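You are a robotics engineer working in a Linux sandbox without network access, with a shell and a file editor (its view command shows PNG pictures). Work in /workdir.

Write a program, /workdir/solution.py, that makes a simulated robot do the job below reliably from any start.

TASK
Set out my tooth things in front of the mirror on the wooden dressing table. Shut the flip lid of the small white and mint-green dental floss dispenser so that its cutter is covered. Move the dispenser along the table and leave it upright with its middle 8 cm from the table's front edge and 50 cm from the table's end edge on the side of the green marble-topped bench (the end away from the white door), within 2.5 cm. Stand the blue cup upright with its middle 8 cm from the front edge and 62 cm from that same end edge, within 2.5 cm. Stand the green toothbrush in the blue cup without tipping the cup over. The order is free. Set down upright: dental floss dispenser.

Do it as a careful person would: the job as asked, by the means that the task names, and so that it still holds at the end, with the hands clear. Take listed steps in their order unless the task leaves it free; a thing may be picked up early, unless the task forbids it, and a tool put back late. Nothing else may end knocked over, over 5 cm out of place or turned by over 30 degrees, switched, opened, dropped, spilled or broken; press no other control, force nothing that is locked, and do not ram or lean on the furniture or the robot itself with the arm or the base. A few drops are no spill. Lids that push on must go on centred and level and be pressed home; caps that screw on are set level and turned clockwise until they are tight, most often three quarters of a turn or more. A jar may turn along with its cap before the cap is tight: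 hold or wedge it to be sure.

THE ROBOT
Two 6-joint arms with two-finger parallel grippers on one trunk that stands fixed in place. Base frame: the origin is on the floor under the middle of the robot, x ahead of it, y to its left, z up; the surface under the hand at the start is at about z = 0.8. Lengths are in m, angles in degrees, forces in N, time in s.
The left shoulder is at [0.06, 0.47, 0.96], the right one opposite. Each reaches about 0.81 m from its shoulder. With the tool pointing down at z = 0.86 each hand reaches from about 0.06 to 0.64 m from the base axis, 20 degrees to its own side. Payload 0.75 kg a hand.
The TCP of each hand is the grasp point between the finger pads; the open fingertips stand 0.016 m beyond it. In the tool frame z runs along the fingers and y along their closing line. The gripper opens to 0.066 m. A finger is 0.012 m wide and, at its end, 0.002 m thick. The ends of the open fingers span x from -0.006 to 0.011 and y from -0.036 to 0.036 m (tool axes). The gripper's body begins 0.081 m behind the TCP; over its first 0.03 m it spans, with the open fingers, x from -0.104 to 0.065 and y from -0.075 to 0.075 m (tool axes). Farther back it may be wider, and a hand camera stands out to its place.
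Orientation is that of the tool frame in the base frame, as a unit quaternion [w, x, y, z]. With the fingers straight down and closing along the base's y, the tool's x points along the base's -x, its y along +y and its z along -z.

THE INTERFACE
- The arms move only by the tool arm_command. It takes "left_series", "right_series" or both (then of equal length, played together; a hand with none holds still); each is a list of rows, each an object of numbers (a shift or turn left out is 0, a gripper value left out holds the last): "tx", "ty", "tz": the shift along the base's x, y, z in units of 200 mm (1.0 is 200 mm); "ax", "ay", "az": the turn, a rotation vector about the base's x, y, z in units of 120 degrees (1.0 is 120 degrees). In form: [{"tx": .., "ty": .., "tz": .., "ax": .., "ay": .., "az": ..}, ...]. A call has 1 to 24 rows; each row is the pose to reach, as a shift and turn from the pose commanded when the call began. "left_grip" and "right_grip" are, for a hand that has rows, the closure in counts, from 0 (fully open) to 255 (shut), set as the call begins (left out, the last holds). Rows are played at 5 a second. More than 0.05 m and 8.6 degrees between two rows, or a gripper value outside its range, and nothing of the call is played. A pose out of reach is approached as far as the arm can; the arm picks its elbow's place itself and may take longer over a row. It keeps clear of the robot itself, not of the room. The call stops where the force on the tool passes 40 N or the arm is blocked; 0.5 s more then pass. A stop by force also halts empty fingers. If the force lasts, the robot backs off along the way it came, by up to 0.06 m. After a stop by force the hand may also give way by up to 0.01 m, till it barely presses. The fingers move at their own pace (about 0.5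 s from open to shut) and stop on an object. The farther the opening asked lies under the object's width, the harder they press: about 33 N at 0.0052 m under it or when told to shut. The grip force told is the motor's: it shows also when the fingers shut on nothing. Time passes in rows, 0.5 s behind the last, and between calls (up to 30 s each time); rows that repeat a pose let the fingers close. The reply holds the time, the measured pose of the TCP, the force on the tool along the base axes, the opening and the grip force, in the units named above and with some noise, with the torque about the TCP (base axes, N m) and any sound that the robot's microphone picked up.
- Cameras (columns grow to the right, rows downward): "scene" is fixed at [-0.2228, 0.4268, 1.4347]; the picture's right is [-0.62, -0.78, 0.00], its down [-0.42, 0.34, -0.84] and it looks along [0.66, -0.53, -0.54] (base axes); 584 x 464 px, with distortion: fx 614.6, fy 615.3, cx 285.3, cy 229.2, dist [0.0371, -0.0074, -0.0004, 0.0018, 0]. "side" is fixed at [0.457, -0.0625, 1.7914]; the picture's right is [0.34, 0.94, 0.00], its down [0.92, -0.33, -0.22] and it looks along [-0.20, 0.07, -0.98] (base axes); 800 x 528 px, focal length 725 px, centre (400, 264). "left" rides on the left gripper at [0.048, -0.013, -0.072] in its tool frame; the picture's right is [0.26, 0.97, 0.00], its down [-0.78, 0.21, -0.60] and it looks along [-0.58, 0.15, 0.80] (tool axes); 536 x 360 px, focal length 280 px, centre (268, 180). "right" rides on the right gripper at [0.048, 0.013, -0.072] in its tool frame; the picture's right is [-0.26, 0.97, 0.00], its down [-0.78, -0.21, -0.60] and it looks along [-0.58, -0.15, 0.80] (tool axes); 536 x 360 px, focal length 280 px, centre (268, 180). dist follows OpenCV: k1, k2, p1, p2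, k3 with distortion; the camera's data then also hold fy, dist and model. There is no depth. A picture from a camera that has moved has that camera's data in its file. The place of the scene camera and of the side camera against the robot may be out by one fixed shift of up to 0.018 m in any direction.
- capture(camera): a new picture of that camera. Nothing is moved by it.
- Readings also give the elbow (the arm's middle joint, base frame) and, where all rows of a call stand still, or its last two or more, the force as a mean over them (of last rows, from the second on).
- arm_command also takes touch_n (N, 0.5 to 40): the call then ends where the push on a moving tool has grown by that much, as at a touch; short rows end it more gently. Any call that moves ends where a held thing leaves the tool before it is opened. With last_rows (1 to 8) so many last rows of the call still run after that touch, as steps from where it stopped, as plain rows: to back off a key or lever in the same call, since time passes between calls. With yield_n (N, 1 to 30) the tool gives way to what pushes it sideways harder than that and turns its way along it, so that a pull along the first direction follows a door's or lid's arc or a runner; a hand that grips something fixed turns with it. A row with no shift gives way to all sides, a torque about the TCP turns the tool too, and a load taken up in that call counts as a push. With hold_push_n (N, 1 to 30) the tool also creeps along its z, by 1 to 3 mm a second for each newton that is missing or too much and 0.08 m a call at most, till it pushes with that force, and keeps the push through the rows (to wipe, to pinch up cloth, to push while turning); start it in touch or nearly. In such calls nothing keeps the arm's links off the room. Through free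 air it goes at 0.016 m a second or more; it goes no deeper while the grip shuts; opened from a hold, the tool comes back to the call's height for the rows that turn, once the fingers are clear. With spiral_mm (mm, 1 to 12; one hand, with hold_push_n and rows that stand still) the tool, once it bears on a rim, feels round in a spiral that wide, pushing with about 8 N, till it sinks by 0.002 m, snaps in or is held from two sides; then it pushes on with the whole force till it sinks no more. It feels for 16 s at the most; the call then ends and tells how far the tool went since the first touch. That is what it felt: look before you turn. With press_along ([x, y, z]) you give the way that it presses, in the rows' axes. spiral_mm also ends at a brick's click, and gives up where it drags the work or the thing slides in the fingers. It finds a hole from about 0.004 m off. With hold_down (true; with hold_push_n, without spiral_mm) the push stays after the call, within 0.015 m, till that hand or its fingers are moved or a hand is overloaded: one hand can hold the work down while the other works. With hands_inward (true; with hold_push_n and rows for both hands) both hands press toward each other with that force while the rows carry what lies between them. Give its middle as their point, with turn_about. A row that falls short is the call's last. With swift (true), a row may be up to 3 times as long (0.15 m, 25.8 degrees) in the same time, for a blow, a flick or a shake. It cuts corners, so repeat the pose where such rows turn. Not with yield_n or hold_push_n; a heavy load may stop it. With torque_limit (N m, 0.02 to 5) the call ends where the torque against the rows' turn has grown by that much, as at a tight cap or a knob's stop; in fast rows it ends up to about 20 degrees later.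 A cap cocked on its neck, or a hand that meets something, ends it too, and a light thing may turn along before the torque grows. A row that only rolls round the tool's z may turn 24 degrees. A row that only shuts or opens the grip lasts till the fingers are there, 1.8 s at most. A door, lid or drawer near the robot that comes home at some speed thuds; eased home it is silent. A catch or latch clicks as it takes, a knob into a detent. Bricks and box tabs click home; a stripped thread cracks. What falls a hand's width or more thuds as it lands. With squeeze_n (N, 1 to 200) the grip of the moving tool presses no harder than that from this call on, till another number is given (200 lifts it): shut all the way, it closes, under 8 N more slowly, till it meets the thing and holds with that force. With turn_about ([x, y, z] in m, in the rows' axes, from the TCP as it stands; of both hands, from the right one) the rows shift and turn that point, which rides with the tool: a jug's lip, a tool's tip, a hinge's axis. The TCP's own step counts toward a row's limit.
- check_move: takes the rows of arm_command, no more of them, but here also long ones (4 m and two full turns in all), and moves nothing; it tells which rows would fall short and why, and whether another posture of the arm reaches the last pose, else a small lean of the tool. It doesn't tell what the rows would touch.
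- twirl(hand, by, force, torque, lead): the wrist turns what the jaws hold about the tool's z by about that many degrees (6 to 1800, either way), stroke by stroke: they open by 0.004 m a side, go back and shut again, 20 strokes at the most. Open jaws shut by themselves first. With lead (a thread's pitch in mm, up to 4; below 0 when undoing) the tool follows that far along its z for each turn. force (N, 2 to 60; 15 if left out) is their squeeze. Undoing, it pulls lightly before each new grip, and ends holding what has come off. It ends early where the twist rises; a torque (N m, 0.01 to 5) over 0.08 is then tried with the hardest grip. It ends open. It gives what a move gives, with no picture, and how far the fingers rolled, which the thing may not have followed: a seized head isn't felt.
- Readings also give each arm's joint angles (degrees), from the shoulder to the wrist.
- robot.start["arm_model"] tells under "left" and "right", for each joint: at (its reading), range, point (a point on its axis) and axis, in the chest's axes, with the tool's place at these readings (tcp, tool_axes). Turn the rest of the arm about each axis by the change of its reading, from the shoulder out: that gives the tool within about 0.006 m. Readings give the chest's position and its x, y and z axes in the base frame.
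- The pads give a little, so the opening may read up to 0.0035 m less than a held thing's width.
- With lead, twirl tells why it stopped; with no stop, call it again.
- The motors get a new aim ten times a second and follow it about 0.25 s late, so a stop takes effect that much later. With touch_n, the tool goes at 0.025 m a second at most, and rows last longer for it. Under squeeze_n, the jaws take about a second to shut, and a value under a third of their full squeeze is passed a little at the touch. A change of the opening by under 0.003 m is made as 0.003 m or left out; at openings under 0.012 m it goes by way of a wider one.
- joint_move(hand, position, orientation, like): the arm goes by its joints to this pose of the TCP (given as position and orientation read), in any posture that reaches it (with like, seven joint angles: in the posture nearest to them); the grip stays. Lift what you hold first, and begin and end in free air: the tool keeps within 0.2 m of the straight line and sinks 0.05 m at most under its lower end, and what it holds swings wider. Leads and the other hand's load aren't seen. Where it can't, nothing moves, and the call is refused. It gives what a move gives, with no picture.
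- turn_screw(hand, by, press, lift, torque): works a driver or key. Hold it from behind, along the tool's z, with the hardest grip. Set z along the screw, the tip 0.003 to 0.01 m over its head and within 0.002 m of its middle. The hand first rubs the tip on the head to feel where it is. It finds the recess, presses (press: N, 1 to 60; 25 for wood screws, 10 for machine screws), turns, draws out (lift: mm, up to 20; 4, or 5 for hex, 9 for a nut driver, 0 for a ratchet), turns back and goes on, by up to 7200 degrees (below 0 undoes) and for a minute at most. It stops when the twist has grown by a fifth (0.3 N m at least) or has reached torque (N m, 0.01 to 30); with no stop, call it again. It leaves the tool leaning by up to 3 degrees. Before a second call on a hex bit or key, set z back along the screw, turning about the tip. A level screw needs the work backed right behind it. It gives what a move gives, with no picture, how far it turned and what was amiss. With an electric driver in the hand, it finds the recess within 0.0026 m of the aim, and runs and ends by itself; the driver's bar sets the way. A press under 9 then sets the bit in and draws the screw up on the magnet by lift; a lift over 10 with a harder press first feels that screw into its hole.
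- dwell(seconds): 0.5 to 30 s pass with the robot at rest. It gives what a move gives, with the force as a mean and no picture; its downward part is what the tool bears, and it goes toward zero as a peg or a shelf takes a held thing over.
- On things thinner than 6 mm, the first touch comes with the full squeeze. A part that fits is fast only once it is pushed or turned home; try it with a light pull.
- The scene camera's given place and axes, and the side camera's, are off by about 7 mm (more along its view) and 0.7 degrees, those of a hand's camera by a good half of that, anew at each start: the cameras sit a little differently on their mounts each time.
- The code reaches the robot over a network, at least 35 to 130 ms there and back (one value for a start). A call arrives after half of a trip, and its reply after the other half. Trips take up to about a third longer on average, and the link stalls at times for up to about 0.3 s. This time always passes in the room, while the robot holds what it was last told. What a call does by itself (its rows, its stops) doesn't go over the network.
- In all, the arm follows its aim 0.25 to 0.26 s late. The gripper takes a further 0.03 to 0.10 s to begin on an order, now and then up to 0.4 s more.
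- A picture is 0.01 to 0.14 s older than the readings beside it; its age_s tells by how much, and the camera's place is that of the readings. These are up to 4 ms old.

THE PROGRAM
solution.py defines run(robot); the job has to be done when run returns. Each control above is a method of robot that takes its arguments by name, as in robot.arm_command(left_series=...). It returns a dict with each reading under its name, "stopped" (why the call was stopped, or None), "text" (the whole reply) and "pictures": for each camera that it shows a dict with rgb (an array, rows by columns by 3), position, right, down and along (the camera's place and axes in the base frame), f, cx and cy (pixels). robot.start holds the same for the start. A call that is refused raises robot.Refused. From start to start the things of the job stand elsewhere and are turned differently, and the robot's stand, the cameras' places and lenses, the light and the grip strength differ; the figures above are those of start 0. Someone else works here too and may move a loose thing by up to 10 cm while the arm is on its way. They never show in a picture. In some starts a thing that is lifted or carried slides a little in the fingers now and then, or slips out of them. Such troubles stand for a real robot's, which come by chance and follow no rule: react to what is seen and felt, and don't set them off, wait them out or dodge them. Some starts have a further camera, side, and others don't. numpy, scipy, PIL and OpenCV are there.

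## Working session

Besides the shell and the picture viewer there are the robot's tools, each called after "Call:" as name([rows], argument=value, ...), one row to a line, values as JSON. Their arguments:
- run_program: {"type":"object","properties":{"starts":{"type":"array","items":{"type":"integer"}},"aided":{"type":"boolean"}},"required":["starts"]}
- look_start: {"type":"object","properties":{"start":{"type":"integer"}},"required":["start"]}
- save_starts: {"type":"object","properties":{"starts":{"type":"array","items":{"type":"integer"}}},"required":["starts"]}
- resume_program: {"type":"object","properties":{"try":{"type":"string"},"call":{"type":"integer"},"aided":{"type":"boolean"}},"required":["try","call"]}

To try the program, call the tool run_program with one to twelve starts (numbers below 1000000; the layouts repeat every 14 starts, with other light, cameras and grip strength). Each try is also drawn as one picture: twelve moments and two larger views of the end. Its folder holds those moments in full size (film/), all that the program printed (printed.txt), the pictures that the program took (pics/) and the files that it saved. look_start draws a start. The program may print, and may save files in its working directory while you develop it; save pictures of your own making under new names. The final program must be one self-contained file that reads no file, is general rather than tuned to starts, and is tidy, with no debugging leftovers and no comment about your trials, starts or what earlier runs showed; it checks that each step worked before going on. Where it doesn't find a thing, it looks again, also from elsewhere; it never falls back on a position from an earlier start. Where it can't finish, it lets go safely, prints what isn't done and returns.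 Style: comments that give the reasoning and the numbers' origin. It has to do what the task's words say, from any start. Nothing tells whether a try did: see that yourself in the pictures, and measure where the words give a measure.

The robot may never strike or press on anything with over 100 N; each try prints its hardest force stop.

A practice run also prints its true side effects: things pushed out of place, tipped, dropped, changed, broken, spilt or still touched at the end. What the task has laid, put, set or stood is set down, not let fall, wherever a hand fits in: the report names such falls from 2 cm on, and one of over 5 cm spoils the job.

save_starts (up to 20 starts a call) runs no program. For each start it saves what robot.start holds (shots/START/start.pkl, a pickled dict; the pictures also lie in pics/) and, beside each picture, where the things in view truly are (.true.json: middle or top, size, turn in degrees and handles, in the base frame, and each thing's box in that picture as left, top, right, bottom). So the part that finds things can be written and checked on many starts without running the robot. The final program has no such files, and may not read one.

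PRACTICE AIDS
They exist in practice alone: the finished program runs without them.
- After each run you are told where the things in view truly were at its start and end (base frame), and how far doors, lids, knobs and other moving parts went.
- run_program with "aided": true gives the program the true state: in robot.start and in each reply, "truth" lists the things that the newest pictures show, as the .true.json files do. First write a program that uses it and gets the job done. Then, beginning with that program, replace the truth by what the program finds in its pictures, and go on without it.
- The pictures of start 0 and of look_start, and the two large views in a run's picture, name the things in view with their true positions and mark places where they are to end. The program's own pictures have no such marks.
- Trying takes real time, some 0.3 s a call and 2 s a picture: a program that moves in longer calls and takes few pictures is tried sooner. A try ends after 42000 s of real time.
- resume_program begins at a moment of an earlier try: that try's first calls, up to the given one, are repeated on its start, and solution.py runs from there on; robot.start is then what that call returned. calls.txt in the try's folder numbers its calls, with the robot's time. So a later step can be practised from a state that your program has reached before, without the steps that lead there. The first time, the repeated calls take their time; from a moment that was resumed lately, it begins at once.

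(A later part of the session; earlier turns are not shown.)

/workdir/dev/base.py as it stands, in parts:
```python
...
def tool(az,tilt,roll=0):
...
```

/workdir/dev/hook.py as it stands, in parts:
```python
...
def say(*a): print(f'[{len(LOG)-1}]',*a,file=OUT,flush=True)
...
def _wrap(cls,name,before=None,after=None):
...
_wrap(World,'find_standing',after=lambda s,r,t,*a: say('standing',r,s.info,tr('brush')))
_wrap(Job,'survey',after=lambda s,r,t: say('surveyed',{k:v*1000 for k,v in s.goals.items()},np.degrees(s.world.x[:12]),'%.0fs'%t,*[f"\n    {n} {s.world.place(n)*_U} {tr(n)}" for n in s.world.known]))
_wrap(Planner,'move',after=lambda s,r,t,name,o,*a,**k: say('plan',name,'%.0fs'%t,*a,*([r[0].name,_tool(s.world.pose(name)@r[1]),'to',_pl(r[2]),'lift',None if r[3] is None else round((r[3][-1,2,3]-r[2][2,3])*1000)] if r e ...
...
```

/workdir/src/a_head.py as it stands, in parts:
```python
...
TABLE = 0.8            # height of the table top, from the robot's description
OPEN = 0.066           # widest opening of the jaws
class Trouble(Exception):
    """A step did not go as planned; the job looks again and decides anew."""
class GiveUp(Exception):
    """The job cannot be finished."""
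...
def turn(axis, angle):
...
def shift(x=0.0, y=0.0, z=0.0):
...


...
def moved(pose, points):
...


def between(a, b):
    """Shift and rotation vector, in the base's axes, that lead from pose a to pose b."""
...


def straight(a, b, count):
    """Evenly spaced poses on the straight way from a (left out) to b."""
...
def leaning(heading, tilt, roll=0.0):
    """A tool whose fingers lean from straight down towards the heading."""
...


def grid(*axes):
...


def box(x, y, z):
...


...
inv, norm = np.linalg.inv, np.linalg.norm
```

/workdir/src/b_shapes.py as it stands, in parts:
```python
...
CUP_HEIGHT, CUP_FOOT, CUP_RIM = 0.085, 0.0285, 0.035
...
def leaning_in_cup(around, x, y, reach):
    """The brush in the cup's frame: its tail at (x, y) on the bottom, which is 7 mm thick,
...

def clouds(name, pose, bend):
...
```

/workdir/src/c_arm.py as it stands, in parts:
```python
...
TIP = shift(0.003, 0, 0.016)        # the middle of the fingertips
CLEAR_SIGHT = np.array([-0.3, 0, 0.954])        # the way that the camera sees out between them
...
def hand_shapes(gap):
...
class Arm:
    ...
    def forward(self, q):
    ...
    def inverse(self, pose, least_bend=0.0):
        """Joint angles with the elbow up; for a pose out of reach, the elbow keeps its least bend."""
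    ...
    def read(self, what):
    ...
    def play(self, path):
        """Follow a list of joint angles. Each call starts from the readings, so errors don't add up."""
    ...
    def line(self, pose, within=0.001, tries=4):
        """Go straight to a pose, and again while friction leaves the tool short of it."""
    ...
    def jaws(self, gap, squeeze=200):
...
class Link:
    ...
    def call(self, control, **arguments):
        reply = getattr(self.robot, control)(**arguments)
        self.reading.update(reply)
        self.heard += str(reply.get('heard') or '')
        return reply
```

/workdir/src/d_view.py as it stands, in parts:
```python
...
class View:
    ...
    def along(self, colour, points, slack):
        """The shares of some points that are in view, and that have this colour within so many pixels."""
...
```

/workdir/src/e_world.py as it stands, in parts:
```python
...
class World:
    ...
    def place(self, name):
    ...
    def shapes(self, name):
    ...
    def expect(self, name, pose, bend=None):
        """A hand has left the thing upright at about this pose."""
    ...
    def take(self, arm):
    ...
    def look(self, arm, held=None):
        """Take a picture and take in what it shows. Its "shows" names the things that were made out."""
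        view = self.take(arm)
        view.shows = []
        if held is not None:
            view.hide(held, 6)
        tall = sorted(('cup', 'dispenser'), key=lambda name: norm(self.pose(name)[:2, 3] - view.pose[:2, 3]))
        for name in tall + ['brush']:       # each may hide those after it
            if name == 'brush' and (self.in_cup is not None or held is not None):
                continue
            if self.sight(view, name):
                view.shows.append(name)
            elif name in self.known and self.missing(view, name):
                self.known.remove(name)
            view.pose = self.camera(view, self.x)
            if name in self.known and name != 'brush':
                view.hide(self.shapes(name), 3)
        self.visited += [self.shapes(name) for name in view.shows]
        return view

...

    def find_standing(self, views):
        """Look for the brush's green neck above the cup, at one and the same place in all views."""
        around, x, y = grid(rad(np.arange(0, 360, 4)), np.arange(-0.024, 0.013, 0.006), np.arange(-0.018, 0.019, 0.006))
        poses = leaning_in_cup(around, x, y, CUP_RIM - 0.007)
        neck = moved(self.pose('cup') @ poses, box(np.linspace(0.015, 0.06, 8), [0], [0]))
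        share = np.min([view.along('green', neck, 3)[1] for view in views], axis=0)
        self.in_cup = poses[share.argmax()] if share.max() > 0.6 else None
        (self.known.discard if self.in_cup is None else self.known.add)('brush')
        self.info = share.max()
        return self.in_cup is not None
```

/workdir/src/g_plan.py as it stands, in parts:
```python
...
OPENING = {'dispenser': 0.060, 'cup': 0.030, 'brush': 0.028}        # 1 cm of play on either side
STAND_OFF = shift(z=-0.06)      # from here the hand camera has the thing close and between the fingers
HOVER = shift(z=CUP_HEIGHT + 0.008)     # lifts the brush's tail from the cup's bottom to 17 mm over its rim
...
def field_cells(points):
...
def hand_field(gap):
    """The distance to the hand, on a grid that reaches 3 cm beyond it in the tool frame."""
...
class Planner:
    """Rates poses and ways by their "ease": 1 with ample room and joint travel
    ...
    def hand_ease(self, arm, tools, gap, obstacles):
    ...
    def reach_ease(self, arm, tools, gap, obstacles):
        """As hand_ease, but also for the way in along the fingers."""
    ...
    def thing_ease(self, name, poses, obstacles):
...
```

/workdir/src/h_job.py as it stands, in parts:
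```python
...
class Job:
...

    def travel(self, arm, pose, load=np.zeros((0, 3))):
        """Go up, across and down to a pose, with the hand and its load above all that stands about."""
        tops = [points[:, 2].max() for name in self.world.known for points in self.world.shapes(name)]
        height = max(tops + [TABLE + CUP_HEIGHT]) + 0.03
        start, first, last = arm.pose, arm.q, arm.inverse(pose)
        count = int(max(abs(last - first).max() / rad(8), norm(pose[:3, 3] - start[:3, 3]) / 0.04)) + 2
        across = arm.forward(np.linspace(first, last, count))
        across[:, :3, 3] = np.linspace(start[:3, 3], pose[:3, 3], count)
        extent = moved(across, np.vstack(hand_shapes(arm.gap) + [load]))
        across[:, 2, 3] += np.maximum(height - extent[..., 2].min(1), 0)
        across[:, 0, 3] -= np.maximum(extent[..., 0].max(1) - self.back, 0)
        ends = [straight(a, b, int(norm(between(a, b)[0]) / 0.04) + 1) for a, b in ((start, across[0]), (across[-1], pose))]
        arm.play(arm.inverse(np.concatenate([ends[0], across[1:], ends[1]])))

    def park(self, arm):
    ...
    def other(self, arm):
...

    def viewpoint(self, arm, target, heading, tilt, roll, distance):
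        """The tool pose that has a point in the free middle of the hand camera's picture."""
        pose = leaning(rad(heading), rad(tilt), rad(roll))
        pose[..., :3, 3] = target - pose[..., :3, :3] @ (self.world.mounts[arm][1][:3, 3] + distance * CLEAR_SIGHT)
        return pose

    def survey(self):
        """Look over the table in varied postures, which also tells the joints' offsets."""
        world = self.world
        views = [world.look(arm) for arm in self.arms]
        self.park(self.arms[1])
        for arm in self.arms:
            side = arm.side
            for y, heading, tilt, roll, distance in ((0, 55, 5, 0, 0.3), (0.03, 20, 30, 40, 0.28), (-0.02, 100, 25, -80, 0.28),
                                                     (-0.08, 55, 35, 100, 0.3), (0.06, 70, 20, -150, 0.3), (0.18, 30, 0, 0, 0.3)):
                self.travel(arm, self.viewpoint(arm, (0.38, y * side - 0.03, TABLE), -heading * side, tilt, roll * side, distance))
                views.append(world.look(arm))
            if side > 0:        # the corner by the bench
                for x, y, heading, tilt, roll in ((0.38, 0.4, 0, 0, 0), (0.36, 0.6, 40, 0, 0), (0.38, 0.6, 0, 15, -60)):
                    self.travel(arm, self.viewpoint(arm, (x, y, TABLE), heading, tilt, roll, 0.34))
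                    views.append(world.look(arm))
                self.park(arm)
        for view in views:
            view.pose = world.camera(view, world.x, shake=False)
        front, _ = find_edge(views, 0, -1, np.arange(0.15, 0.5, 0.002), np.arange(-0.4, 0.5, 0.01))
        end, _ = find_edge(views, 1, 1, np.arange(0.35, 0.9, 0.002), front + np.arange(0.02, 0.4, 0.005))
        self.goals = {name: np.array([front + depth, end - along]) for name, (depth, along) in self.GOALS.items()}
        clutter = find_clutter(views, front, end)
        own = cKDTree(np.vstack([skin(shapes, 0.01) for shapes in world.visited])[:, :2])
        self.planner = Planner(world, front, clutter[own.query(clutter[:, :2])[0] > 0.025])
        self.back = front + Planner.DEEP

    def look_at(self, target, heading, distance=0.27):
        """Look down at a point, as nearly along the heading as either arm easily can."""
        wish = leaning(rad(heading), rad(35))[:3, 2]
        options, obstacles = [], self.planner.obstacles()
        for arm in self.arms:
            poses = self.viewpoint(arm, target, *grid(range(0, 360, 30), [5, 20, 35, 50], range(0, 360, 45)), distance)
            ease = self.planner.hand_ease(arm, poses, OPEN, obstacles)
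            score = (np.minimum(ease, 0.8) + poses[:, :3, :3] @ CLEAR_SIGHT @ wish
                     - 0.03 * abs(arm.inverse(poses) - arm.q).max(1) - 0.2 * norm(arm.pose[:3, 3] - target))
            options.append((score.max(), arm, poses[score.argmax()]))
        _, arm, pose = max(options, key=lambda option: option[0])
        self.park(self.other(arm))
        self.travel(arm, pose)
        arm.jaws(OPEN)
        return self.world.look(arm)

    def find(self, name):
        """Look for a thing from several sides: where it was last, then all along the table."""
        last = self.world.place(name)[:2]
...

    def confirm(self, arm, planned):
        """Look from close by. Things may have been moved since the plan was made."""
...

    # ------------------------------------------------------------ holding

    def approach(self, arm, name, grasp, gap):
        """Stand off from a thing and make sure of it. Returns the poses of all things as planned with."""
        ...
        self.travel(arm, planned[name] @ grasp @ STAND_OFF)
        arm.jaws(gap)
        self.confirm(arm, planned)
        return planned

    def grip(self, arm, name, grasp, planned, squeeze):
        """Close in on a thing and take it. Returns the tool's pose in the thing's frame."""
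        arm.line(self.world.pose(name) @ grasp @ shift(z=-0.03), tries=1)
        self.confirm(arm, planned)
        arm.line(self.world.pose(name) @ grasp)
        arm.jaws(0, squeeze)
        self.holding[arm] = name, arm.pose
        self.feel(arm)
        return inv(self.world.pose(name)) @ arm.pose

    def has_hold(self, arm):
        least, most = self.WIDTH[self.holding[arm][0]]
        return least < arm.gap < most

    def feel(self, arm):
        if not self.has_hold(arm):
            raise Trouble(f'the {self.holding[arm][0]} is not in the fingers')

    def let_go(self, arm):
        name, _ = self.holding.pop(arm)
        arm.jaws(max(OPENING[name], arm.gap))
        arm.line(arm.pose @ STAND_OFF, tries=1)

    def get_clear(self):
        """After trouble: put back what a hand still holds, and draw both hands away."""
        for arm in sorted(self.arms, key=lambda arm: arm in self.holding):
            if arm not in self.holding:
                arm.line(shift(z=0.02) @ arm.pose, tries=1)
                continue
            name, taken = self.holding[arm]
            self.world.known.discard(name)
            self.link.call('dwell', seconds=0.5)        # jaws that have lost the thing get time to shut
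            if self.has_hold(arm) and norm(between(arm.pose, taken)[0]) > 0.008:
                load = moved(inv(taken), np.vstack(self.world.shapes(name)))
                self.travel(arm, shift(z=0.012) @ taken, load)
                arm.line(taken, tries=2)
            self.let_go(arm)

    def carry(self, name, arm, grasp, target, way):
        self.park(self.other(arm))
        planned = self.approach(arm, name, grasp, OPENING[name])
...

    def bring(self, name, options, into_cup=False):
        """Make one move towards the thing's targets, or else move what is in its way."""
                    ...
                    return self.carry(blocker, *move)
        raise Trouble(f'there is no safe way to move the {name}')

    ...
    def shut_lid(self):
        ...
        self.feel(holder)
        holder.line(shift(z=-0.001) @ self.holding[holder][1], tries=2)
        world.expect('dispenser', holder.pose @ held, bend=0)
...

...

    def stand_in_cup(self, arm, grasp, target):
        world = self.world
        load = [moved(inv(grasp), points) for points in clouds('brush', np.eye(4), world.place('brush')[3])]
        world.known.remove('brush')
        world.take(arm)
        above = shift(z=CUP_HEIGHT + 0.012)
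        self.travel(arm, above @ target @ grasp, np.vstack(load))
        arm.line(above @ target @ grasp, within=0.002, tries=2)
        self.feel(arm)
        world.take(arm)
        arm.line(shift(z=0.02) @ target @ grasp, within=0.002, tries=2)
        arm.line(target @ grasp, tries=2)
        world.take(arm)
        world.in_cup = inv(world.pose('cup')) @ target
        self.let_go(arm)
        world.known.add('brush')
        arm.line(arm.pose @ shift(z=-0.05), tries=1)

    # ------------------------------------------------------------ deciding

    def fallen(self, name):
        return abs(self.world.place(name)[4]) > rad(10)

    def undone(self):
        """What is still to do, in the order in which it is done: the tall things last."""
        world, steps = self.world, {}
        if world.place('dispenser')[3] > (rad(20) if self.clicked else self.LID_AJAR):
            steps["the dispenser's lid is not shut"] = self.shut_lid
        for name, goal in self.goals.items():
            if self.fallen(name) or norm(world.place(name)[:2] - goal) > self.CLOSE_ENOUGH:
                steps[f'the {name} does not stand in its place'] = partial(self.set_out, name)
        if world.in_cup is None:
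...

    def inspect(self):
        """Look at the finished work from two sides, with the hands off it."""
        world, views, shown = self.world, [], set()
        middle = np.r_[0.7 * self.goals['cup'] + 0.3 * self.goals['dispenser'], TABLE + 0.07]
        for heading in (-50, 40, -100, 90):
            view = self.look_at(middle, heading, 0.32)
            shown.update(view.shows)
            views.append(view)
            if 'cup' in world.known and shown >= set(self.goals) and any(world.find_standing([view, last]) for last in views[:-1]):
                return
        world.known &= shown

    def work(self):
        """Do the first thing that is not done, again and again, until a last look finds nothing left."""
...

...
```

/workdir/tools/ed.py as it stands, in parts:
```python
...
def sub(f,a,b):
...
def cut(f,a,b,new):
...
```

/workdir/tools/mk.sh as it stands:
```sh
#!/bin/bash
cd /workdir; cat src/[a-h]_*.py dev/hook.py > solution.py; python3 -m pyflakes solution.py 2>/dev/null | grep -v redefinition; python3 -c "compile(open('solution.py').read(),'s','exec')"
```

```bash
cd /workdir; cat tools/ed.py; cat tools/show.sh; cat tools/slips.py; cat tools/sim.py; cat dev/resume.py; ls runs | tail -20; nproc
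```

```text
def _p(f): return '/workdir/'+(f if '/' in f else f'src/{f}.py')
def sub(f,a,b):
    f=_p(f);s=open(f).read();assert s.count(a)==1,(f,a,s.count(a));open(f,'w').write(s.replace(a,b))
def cut(f,a,b,new):
    f=_p(f);s=open(f).read();assert s.count(a)==1,(f,a,s.count(a));i=s.index(a);j=s.index(b,i+1) if b else len(s);open(f,'w').write(s[:i]+new+s[j:])
#!/bin/bash
# compact event log of runs
for r in "$@"; do echo "#### $r"; grep -v -e ' look ' -e '  tip' -e '^    ' -e surveyed -e '== ' /workdir/runs/$r/dev.txt | cut -c1-${W:-130}; done
# in-hand motion of held things by truth, and moves of things nobody held
import sys;sys.argv,runs=sys.argv[:1],sys.argv[1:]
exec(open('/workdir/tools/replay.py').read().split("if __name__")[0])
np.set_printoptions(precision=0,floatmode='fixed')
N={'cup':'rinse cup','dispenser':'dental floss box','brush':'toothbrush'}
for run in runs:
    LOG,ST,job=load(run);job.link.reading=dict(LOG[0][2]);x=ST[max(ST)]['x'];held={};last={};out=[]
    for a in job.arms: a.offsets=x[World.SLOT[a.name]]
    for i,(c,kw,o) in enumerate(LOG):
        job.link.reading.update(o);T={t['name']:t for t in o.get('truth') or []}
        if o.get('stopped'): out.append(f'[{i}] STOP {o["stopped"][:60]}')
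        for a in job.arms:
            g=kw.get(a.name+'_grip')
            if g is not None and a in held:
                n,rows=held.pop(a);r=np.array(rows)
                if len(r)>2:
                    d=r[:,1:4]-r[0,1:4];k=norm(d,axis=1).argmax();ang=r[:,4].max() if n!='brush' else 0
                    if norm(d[k])>4 or ang>3: out.append(f'[{int(r[0,0])}-{int(r[k,0])}] {n} in {a.name} moved {d[k]} tilt {ang}')
            if g==255:
                for n in N:
                    if N[n] in T and norm(a.pose[:3,3]-T[N[n]]['centre'])<{'cup':.06,'dispenser':.015,'brush':.035}[n]: held[a]=(n,[]);bias=np.r_[ST[max(k for k in ST if k<i)]['x'][World.SLOT[n]][:2]-T[N[n]]['centre'][:2],0]
            if a in held and N[held[a][0]] in T:
                t=T[N[held[a][0]]];held[a][1].append(np.r_[i,(inv(a.pose)@np.r_[t['centre']+bias,1])[:3]*1000,t.get('tilt',0)])
        for n in N:
            if N[n] in T:
                p=np.array(T[N[n]]['centre']);h=any(v[0]==n for v in held.values())
                if n in last and not h and not last[n][1] and norm(p-last[n][0])>.008: out.append(f'[{last[n][2]}-{i}] {n} shifted {(p-last[n][0])*1000}')
                last[n]=p,h,i
    print(run,'; '.join(out));_cache.clear()
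# offline planning on true layouts; seeds >= 14 have one thing moved by up to 10 cm
import sys,pickle,time,glob,json
exec(''.join(open(f).read() for f in sorted(glob.glob('src/[a-h]_*.py'))))
np.set_printoptions(precision=0,suppress=True,linewidth=220,floatmode='fixed',sign=' ')
NAMES={'cup':'rinse cup','dispenser':'dental floss box','brush':'toothbrush'}
def _pl(P): return '%.0f,%.0f,%.0f'%(*P[:2,3]*1000,np.degrees(np.arctan2(P[1,0],P[0,0])))
def _tool(P): return '%.0f/%.0f'%(np.degrees(np.arctan2(P[1,2],P[0,2])),np.degrees(np.arccos(np.clip(-P[2,2],-1,1))))
class R: pass
class Sim(Job):
    def park(s,arm): pass
    def carry(s,name,arm,grasp,target,way):
        s.n=getattr(s,"n",0)+1
        if way is None: print(' BRUSH',arm.name[0],_tool(s.world.pose(name)@grasp),_tool(target@grasp),end=';');s.world.in_cup=inv(s.world.pose('cup'))@target;return
        print(' ',name[0],arm.name[0],_tool(s.world.pose(name)@grasp),_pl(target),'h%d'%round((way[-1,2,3]-target[2,3])*1000),end=';');s.world.expect(name,target)
    def approach(s,arm,name,grasp,gap):
        print(' LID',arm.name[0],end=';');s.world.x[31]=0
        raise StopIteration
def setup(seed):
    s=seed%14;T={}
    for f in glob.glob(f'shots/{s}/pics/*.true.json'):
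        for t in json.load(open(f))['things']: T[t['name']]=t
    top=T['dressing table']['top'];f,e=top[0]-.092,top[1]+.72
    r=R();r.start=pickle.load(open(f'shots/{s}/start.pkl','rb'));J=Sim(r);W=J.world
    for n in NAMES: W.reset(n,np.r_[T[NAMES[n]]['centre'][:2],rad(T[NAMES[n]]['yaw']),rad(110)*(n=='dispenser'),0],.001);W.known.add(n)
    C=np.load('view/clutter.npy')+[f,e,0]
    J.planner=Planner(W,f,C);J.goals={name: np.array([f + d, e - a]) for name, (d, a) in J.GOALS.items()}
    print(seed,end=':')
    if seed>=14:
        g=np.random.default_rng(seed);n=list(NAMES)[g.integers(3)];p=W.place(n)
        while True:
            a=g.uniform(0,6.28);W.x[W.SLOT[n]]=p+np.r_[g.uniform(.04,.1)*np.array([np.cos(a),np.sin(a)]),g.uniform(-.5,.5),0,0]
            if J.planner.thing_ease(n,W.pose(n)[None],J.planner.obstacles(n))[0]>.5 and np.vstack(W.shapes(n))[:,0].min()>f+.005: break
        print(' moved',n[0],_pl(W.pose(n)),end=' |')
    return J
if __name__=='__main__':
  for seed in map(int,sys.argv[1:]):
    J=setup(seed);t=time.time()
    for _ in range(12):
        try:
            if not J.undone(): break
            next(iter(J.undone().values()))()
        except StopIteration: pass
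        except Trouble as x: print('  FAIL',x,end='');break
    else: print(' FAIL loop',end='')
    print(' %.0fs'%(time.time()-t),flush=True)

def revive(robot,run,call):
    L=pickle.load(open(f'/workdir/runs/{run}/log.pkl','rb'));ST=pickle.load(open(f'/workdir/runs/{run}/states.pkl','rb'))
    class F: start=L[0][2]
    job=Job(F);JOB.append(job);job.link.robot=robot;job.link.reading.update(robot.start)
    s=ST[max(k for k in ST if k<=call)];W=job.world;W.x=s['x'].copy();W.covariance=s['covariance'].copy();W.known=set(s['known']);W.in_cup=s['in_cup']
    for a in job.arms: a.offsets=W.x[W.SLOT[a.name]]
    return job
011_start5
011_start8
012_start0
012_start11
012_start2
012_start5
013_start0
013_start11
013_start2
013_start5
014_start5
015_start5
016_start1
016_start10
016_start12
016_start3
016_start4
016_start6
016_start7
016_start9
2
```

```bash
cd /workdir; cp -r src view/src_bak1; cat > /tmp/e1.py <<'EOF'
exec(open('/workdir/tools/ed.py').read())
cut('h_job',"    def travel(self, arm, pose","    def park(",'''    def route(self, arm, start, pose, load=np.zeros((0, 3))):
        """The poses up and across, with the hand and its load above all that stands about, and those down to a pose."""
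        tops = [points[:, 2].max() for name in self.world.known for points in self.world.shapes(name)]
        height = max(tops + [TABLE + CUP_HEIGHT]) + 0.03
        first, last = arm.inverse(start), arm.inverse(pose)
        count = int(max(abs(last - first).max() / rad(8), norm(pose[:3, 3] - start[:3, 3]) / 0.04)) + 2
        across = arm.forward(np.linspace(first, last, count))
        across[:, :3, 3] = np.linspace(start[:3, 3], pose[:3, 3], count)
        extent = moved(across, np.vstack(hand_shapes(arm.gap) + [load]))
        across[:, 2, 3] += np.maximum(height - extent[..., 2].min(1), 0)
        across[:, 0, 3] -= np.maximum(extent[..., 0].max(1) - self.back, 0)
        up, down = (straight(a, b, int(norm(between(a, b)[0]) / 0.04) + 1) for a, b in ((start, across[0]), (across[-1], pose)))
        return np.concatenate([up, across[1:]]), np.concatenate([across[-1:], down])

    def travel(self, arm, pose, load=np.zeros((0, 3))):
        for poses in self.route(arm, arm.pose, pose, load):
            arm.play(arm.inverse(poses, arm.LOW[2]))

''')
cut('h_job',"    def viewpoint(","    def survey(",'''    def viewpoint(self, arm, target, heading, tilt, roll, distance):
        """The tool pose that has a point in the free middle of the hand camera's picture; angles in degrees."""
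        in_tool = self.world.mounts[arm][1][:3, 3] + np.multiply.outer(distance, CLEAR_SIGHT)
        return shift(*target) @ leaning(rad(heading), rad(tilt), rad(roll)) @ shift(*-in_tool.T)

    def viewpoints(self, arm, target, distances):
        """Viewpoints all round a point, and their ease."""
        poses = self.viewpoint(arm, target, *grid(range(0, 360, 30), [5, 20, 35, 50], range(0, 360, 45), distances))
        return poses, np.minimum(self.planner.hand_ease(arm, poses, OPEN, self.planner.obstacles()), Planner.GOOD)

''')
cut('h_job',"        wish = leaning(rad(heading), rad(35))","        _, arm, pose = max(options",'''        wish, options = leaning(rad(heading), rad(35))[:3, 2], []
        for arm in self.arms:
            poses, ease = self.viewpoints(arm, target, [distance])
            score = (ease + poses[:, :3, :3] @ CLEAR_SIGHT @ wish
                     - 0.03 * abs(arm.inverse(poses) - arm.q).max(1) - 0.2 * norm(arm.pose[:3, 3] - target))
            options.append((score.max(), arm, poses[score.argmax()]))
''')
cut('h_job',"    def find(self, name):","    def confirm(",'''    def post_watcher(self, watcher, tools, target):
        """Set the free hand where it sees a point past the working one, which is to pass through
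        these poses and stop at the last. Seen along the jaws' closing line, a slip shows best."""
        poses, ease = self.viewpoints(watcher, target, [0.3, 0.37, 0.44, 0.51])
        hand = np.vstack(hand_shapes(OPEN))
        apart = (watcher.side * moved(poses, hand)[..., 1]).min(1) - (watcher.side * moved(tools, hand)[..., 1]).max()
        sight = (poses @ self.world.mounts[watcher][1])[:, :3, 3] - target
        lines = target + sight[:, None] * np.linspace(0, 1, 40)[:, None]
        free = hand_field(0.0)[field_cells(moved(inv(tools[-1]), lines))].min(1)
        distance = norm(sight, axis=1)
        score = (2 * np.minimum(ease, apart / 0.08) + np.minimum(free / 0.03, 1)
                 + 0.3 * abs(sight @ tools[-1][:3, 1]) / distance - distance)
        self.travel(watcher, poses[score.argmax()])
        watcher.jaws(OPEN)

    def find(self, name):
        """Look for a thing from several sides: where it was last, then all along the table."""
        world, views = self.world, []
        last = world.place(name)[:2]
        targets = [last] * bool(last.any()) + [(self.planner.front + x, y) for x in (0.12, 0.04) for y in (0, -0.18, 0.18)]
        for x, y in targets:
            for heading in (0, 80, -80):
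                views.append(self.look_at(np.array([x, y, TABLE + 0.02]), heading))
                if name in views[-1].shows or name == 'brush' and world.find_standing(views):
                    return
        raise GiveUp(f'the {name} is nowhere to be seen')

''')
cut('h_job',"    def confirm(","    # ------------------------------------------------------------ holding",'''    def confirm(self, planned):
        """Things may have been moved since the plan was made."""
        for name, pose in planned.items():
            by, about = between(pose, self.world.pose(name))
            if name not in self.world.known or norm(by) > 0.012 or norm(about) > rad(12):
                raise Trouble(f'the {name} is not where it was')

''')
sub('h_job','''        arm.jaws(gap)
        self.confirm(arm, planned)''','''        arm.jaws(gap)
        self.world.look(arm)
        self.confirm(planned)''')
cut('h_job',"    def grip(self","    def bring(",'''    def grip(self, arm, name, grasp, planned, squeeze):
        """Close in on a thing and take it. Returns the tool's pose in the thing's frame."""
        arm.line(self.world.pose(name) @ grasp @ shift(z=-0.03), tries=1)
        self.world.look(arm)
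        self.confirm(planned)
        arm.line(self.world.pose(name) @ grasp)
        arm.jaws(0, squeeze)
        grasp = inv(self.world.pose(name)) @ arm.pose
        self.holding[arm] = name, grasp
        self.feel(arm)
        return grasp

    def has_hold(self, arm):
        least, most = self.WIDTH[self.holding[arm][0]]
        return least < arm.gap < most

    def feel(self, arm):
        if not self.has_hold(arm):
            raise Trouble(f'the {self.holding[arm][0]} is not in the fingers')

    def load(self, arm):
        """The shapes of what a hand holds, in its tool frame."""
        name, grasp = self.holding[arm]
        return clouds(name, inv(grasp), self.world.place(name)[3])

    def let_go(self, arm):
        name, _ = self.holding.pop(arm)
        arm.jaws(max(OPENING[name], arm.gap))
        arm.line(arm.pose @ STAND_OFF, tries=1)

    def put_back(self, arm):
        """Set what a hand holds down where it was taken, or nearest to there if that is no longer free."""
        name, grasp = self.holding[arm]
        planner, origin = self.planner, self.world.pose(name)
        spots, obstacles = np.concatenate([origin[None], planner.spots(name, np.arange(0, 360, 30))]), planner.obstacles(name)
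        ease = np.minimum(planner.reach_ease(arm, spots @ grasp, OPENING[name], obstacles), planner.thing_ease(name, spots, obstacles))
        spot = spots[np.argmax(np.minimum(ease, 0.2) - 0.1 * norm(spots - origin, axis=(1, 2)))]
        self.travel(arm, shift(z=0.012) @ spot @ grasp, np.vstack(self.load(arm)))
        arm.line(spot @ grasp, tries=3)
        self.world.expect(name, spot)

    def get_clear(self):
        """After trouble: put back what a hand still holds, and draw both hands away."""
        for arm in sorted(self.arms, key=lambda arm: arm in self.holding):
            if arm not in self.holding:
                arm.line(shift(z=0.02) @ arm.pose @ shift(z=-0.02), tries=1)
                continue
            name, grasp = self.holding[arm]
            self.link.call('dwell', seconds=0.5)        # jaws that have lost the thing get time to shut
            if self.has_hold(arm) and norm(between(arm.pose, self.world.pose(name) @ grasp)[0]) > 0.008:
                self.park(self.other(arm))
                self.put_back(arm)
            self.world.known.discard(name)
            self.let_go(arm)

    def carry(self, name, arm, grasp, target, way):
        """Move a thing along a low way, so that it would hardly fall if it slipped, and set it down."""
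        if way is None:
            return self.stand_in_cup(arm, grasp, target)
        self.park(self.other(arm))
        planned = self.approach(arm, name, grasp, OPENING[name])
        grasp = self.grip(arm, name, grasp, planned, self.SQUEEZE[name])
        self.world.take(arm)
        arm.play(arm.inverse(way @ grasp))
        arm.line(shift(z=0.008) @ target @ grasp, within=0.002, tries=2)
        self.feel(arm)
        self.world.take(arm)
        arm.line(shift(z=-0.002) @ target @ grasp, tries=3)       # a little deep, so that the table takes it over
        self.world.expect(name, arm.pose @ inv(grasp))
        self.let_go(arm)
        if name not in self.world.look(arm).shows:
            self.world.known.discard(name)

''')
sub('h_job','''        raise Trouble(f'there is no safe way to move the {name}')''','''        planner.enough /= 2         # look again, and make do with less room
        world.known.remove(name)
        raise Trouble(f'there is no safe way to move the {name}')''')
sub('h_job',"holder.line(shift(z=-0.001) @ self.holding[holder][1], tries=2)","holder.line(shift(z=-0.001) @ world.pose('dispenser') @ inv(held), tries=2)")
cut('h_job',"    def stand_in_cup(","    # ------------------------------------------------------------ deciding",'''    def stand_in_cup(self, arm, grasp, target):
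        """The hand that holds the brush cannot see the cup, so the other one checks both before it goes in."""
        world, watcher = self.world, self.other(arm)
        taken = world.pose('brush') @ grasp
        tools = self.route(arm, arm.pose, taken @ STAND_OFF) + self.route(arm, taken, HOVER @ target @ grasp)
        self.post_watcher(watcher, np.concatenate(tools), world.pose('cup')[:3, 3] + (0, 0, CUP_HEIGHT))
        planned = self.approach(arm, 'brush', grasp, OPENING['brush'])
        grasp = self.grip(arm, 'brush', grasp, planned, self.SQUEEZE['brush'])
        in_cup = inv(planned['cup']) @ target
        world.known.remove('brush')
        del planned['brush']
        world.take(arm)
        self.travel(arm, shift(z=0.015) @ HOVER @ target @ grasp, np.vstack(self.load(arm)))
        self.feel(arm)
        view = world.look(watcher, [moved(arm.pose, points) for points in self.load(arm)])
        grasp = world.true_grasp(view, arm.pose, grasp)
        self.holding[arm] = 'brush', grasp
        self.confirm(planned)
        if 'cup' not in view.shows:
            say('CUP NOT SEEN')
        for height in (HOVER, shift(z=0.02)):
            arm.line(height @ world.pose('cup') @ in_cup @ grasp, within=0.002, tries=2)
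        arm.line(world.pose('cup') @ in_cup @ grasp, tries=2)
        self.feel(arm)
        world.take(arm)
        world.in_cup = in_cup
        self.let_go(arm)
        world.known.add('brush')
        arm.line(arm.pose @ shift(z=-0.05), tries=1)

''')
cut('h_job',"    def inspect(self):","    def work(",'''    def inspect(self):
        """Look at the finished work from two sides or more, with the hands off it; first from where the brush leans across the view."""
        world, views, shown = self.world, [], set()
        middle = np.r_[0.7 * self.goals['cup'] + 0.3 * self.goals['dispenser'], TABLE + 0.07]
        lean = world.pose('brush')[:3, 0]
        for heading in sorted((-100, -50, 0, 50, 100), key=lambda heading: abs(turn('z', rad(heading))[:3, 0] @ lean)):
            views.append(self.look_at(middle, heading, 0.32))
            shown.update(views[-1].shows)
            if shown >= set(self.goals) and world.find_standing(views):
                return
        world.known &= shown

''')
cut('e_world',"    def find_standing(",None,'''    def find_standing(self, views):
        """Look for the brush's green neck above the cup: at one and the same place in the
        newest view and in another, whose line of sight crosses it at 25 degrees or more."""
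        around, x, y = grid(rad(np.arange(0, 360, 4)), np.arange(-0.024, 0.013, 0.006), np.arange(-0.018, 0.019, 0.006))
        poses = leaning_in_cup(around, x, y, CUP_RIM - 0.007)
        neck = moved(self.pose('cup') @ poses, box(np.linspace(0.015, 0.06, 8), [0], [0]))
        sights = np.array([view.pose[:3, 3] - neck.mean((0, 1)) for view in views])
        sights /= norm(sights, axis=1)[:, None]
        green = np.array([view.along('green', neck, 3)[1] for view in views])
        share = np.minimum(green[-1], green[sights @ sights[-1] < np.cos(rad(25))].max(0, initial=0))
        self.info = share.max()
        self.in_cup = poses[share.argmax()] if share.max() > 0.6 and 'cup' in self.known else None
        (self.known.discard if self.in_cup is None else self.known.add)('brush')
        return self.in_cup is not None

    def true_grasp(self, view, tool, grasp):
        """How the brush really lies in the fingers: it can slide along itself, and swing about their closing line."""
        swing, slide = grid(rad(np.arange(-28, 29, 2)), np.arange(-0.024, 0.025, 0.004))
        grasps = shift(slide) @ grasp @ TIP @ turn('y', swing) @ inv(TIP)
        axis = moved(tool @ inv(grasps), box(np.r_[np.linspace(-0.09, -0.02, 15), -0.1, -0.104], [0], [0]))
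        view.seen = view.seen_at_first
        handle, past_tail = view.along('green', axis[:, :15], 1)[1], view.along('green', axis[:, 15:], 0)[1]
        score = handle - 0.3 * past_tail - 0.3 * abs(swing) - 3 * abs(slide)
        best = score.argmax()
        self.info = np.degrees(swing[best]), slide[best] * 1000, handle[best], score[best], score[len(score) // 2]
        return grasps[best] if handle[best] > 0.6 and score[best] > score[len(score) // 2] + 0.1 else grasp


''')
sub('e_world',"        view.shows = []\n","        view.shows, view.seen_at_first = [], view.seen.copy()\n")
sub('c_arm','''        reply = getattr(self.robot, control)(**arguments)
''','''        try:
            reply = getattr(self.robot, control)(**arguments)
        except self.robot.Refused as refusal:
            raise Trouble(f'a call was refused: {refusal}')
''')
sub('dev/hook.py',"_wrap(Job,'survey'","_wrap(World,'true_grasp',after=lambda s,r,t,view,tool,g: say('true_grasp',np.round(s.info,2),'changed' if r is not g else '',view.shows,'dist %.2f'%norm(view.pose[:3,3]-tool[:3,3]),'mid off',((tool@inv(g))[:3,3]-TRUTH.get('toothbrush',{}).get('centre',0))*1000))\n_wrap(Job,'survey'")
EOF
python3 /tmp/e1.py; grep -n "front, _\|end, _" src/h_job.py; sed -i "s/        front, _ = find_edge/        front, s1 = find_edge/; s/        end, _ = find_edge/        end, s2 = find_edge/; s/^        self.goals = {name: np.array/        say('edges', round(front, 3), round(end, 3), round(s1), round(s2))\n&/" src/h_job.py; bash tools/mk.sh; python3 tools/sim.py 14 15 16 17 18 19 20 21 22 23 24 25 26 27 2>&1 | cut -c1-260
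```

```text
78:        front, _ = find_edge(views, 0, -1, np.arange(0.15, 0.5, 0.002), np.arange(-0.4, 0.5, 0.01))
79:        end, _ = find_edge(views, 1, 1, np.arange(0.35, 0.9, 0.002), front + np.arange(0.02, 0.4, 0.005))
14: moved c 332,-135,0 |  d l 156/0 350,160,180 h14; LID l;  c r 20/4 350,40,0 h14; BRUSH l -80/30 15/38; 3s
15: moved b 459,31,-106 |  d r 3/30 330,120,180 h28; LID l;  d l -90/0 350,60,180 h14;  c r 180/4 350,-60,0 h14; BRUSH r 74/15 135/53; 4s
16: moved d 319,20,140 |  d l -130/0 350,160,180 h14; LID l;  c r 20/4 350,40,0 h14; BRUSH l -88/30 15/38; 2s
17: moved b 438,126,-11 |  d l -16/15 420,80,180 h14; LID l;  d l -90/0 350,110,180 h14;  c r -20/4 350,-10,0 h14; BRUSH l 169/0 -90/68; 3s
18: moved b 422,82,-125 |  d r -165/0 450,-80,0 h14; LID r;  b l 55/15 450,120,-120 h14;  d r 90/30 350,110,-30 h28;  c l -80/4 350,-10,0 h14; BRUSH l 60/15 -120/53; 6s
19: moved d 326,-28,-108 |  d l -18/15 350,110,180 h14; LID l;  c r -20/4 350,-10,0 h14; BRUSH l 95/0 -90/68; 2s
20: moved b 390,73,97 |  d r 69/15 330,40,180 h14; LID l;  d l -90/0 350,60,120 h14;  c r 180/4 350,-60,0 h14; BRUSH l -83/30 -30/38; 4s
21: moved c 357,-95,0 |  d r 34/0 330,-200,-30 h14;  d r 60/45 480,0,0 h28; LID r;  b l 0/15 450,120,180 h14;  d l -90/45 350,60,0 h14;  c r 180/4 350,-60,0 h14; BRUSH l -0/15 -120/53; 7s
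22: moved b 465,114,100 |  d r -139/0 330,0,0 h14; LID r;  d l 90/0 350,60,0 h14;  c r 180/4 350,-60,0 h14; BRUSH l -80/30 -30/38; 4s
23: moved c 401,-3,0 |  d r -64/0 330,-160,180 h14; LID l;  d r -90/0 330,0,90 h14;  d l 180/0 350,160,45 h28;  c l -100/4 350,40,0 h14; BRUSH l 0/0 -135/68; 6s
24: moved d 416,-38,76 |  d l -14/30 380,80,0 h28; LID r;  b l -91/30 500,80,90 h14;  d l 90/0 400,160,0 h14;  c r 21/25 400,40,0 h14; BRUSH l -90/30 15/38; 5s
25: moved d 370,-70,85 |  d r 175/0 330,-40,0 h14; LID r;  d l -90/15 350,60,0 h14;  c r 180/4 350,-60,0 h14; BRUSH l 68/0 -105/68; 4s
26: moved b 385,102,-158 |  d r -134/15 330,40,0 h14; LID r;  b l 22/0 390,200,-150 h14;  d l 90/0 350,110,0 h14;  c r -20/4 350,-10,0 h14; BRUSH l 30/15 -120/53; 6s
27: moved c 372,-68,0 |  c r -0/4 480,-80,0 h14;  d r 5/15 350,60,180 h14; LID l;  c r -0/4 350,-60,0 h14; BRUSH l 69/0 -105/68; 6s
```

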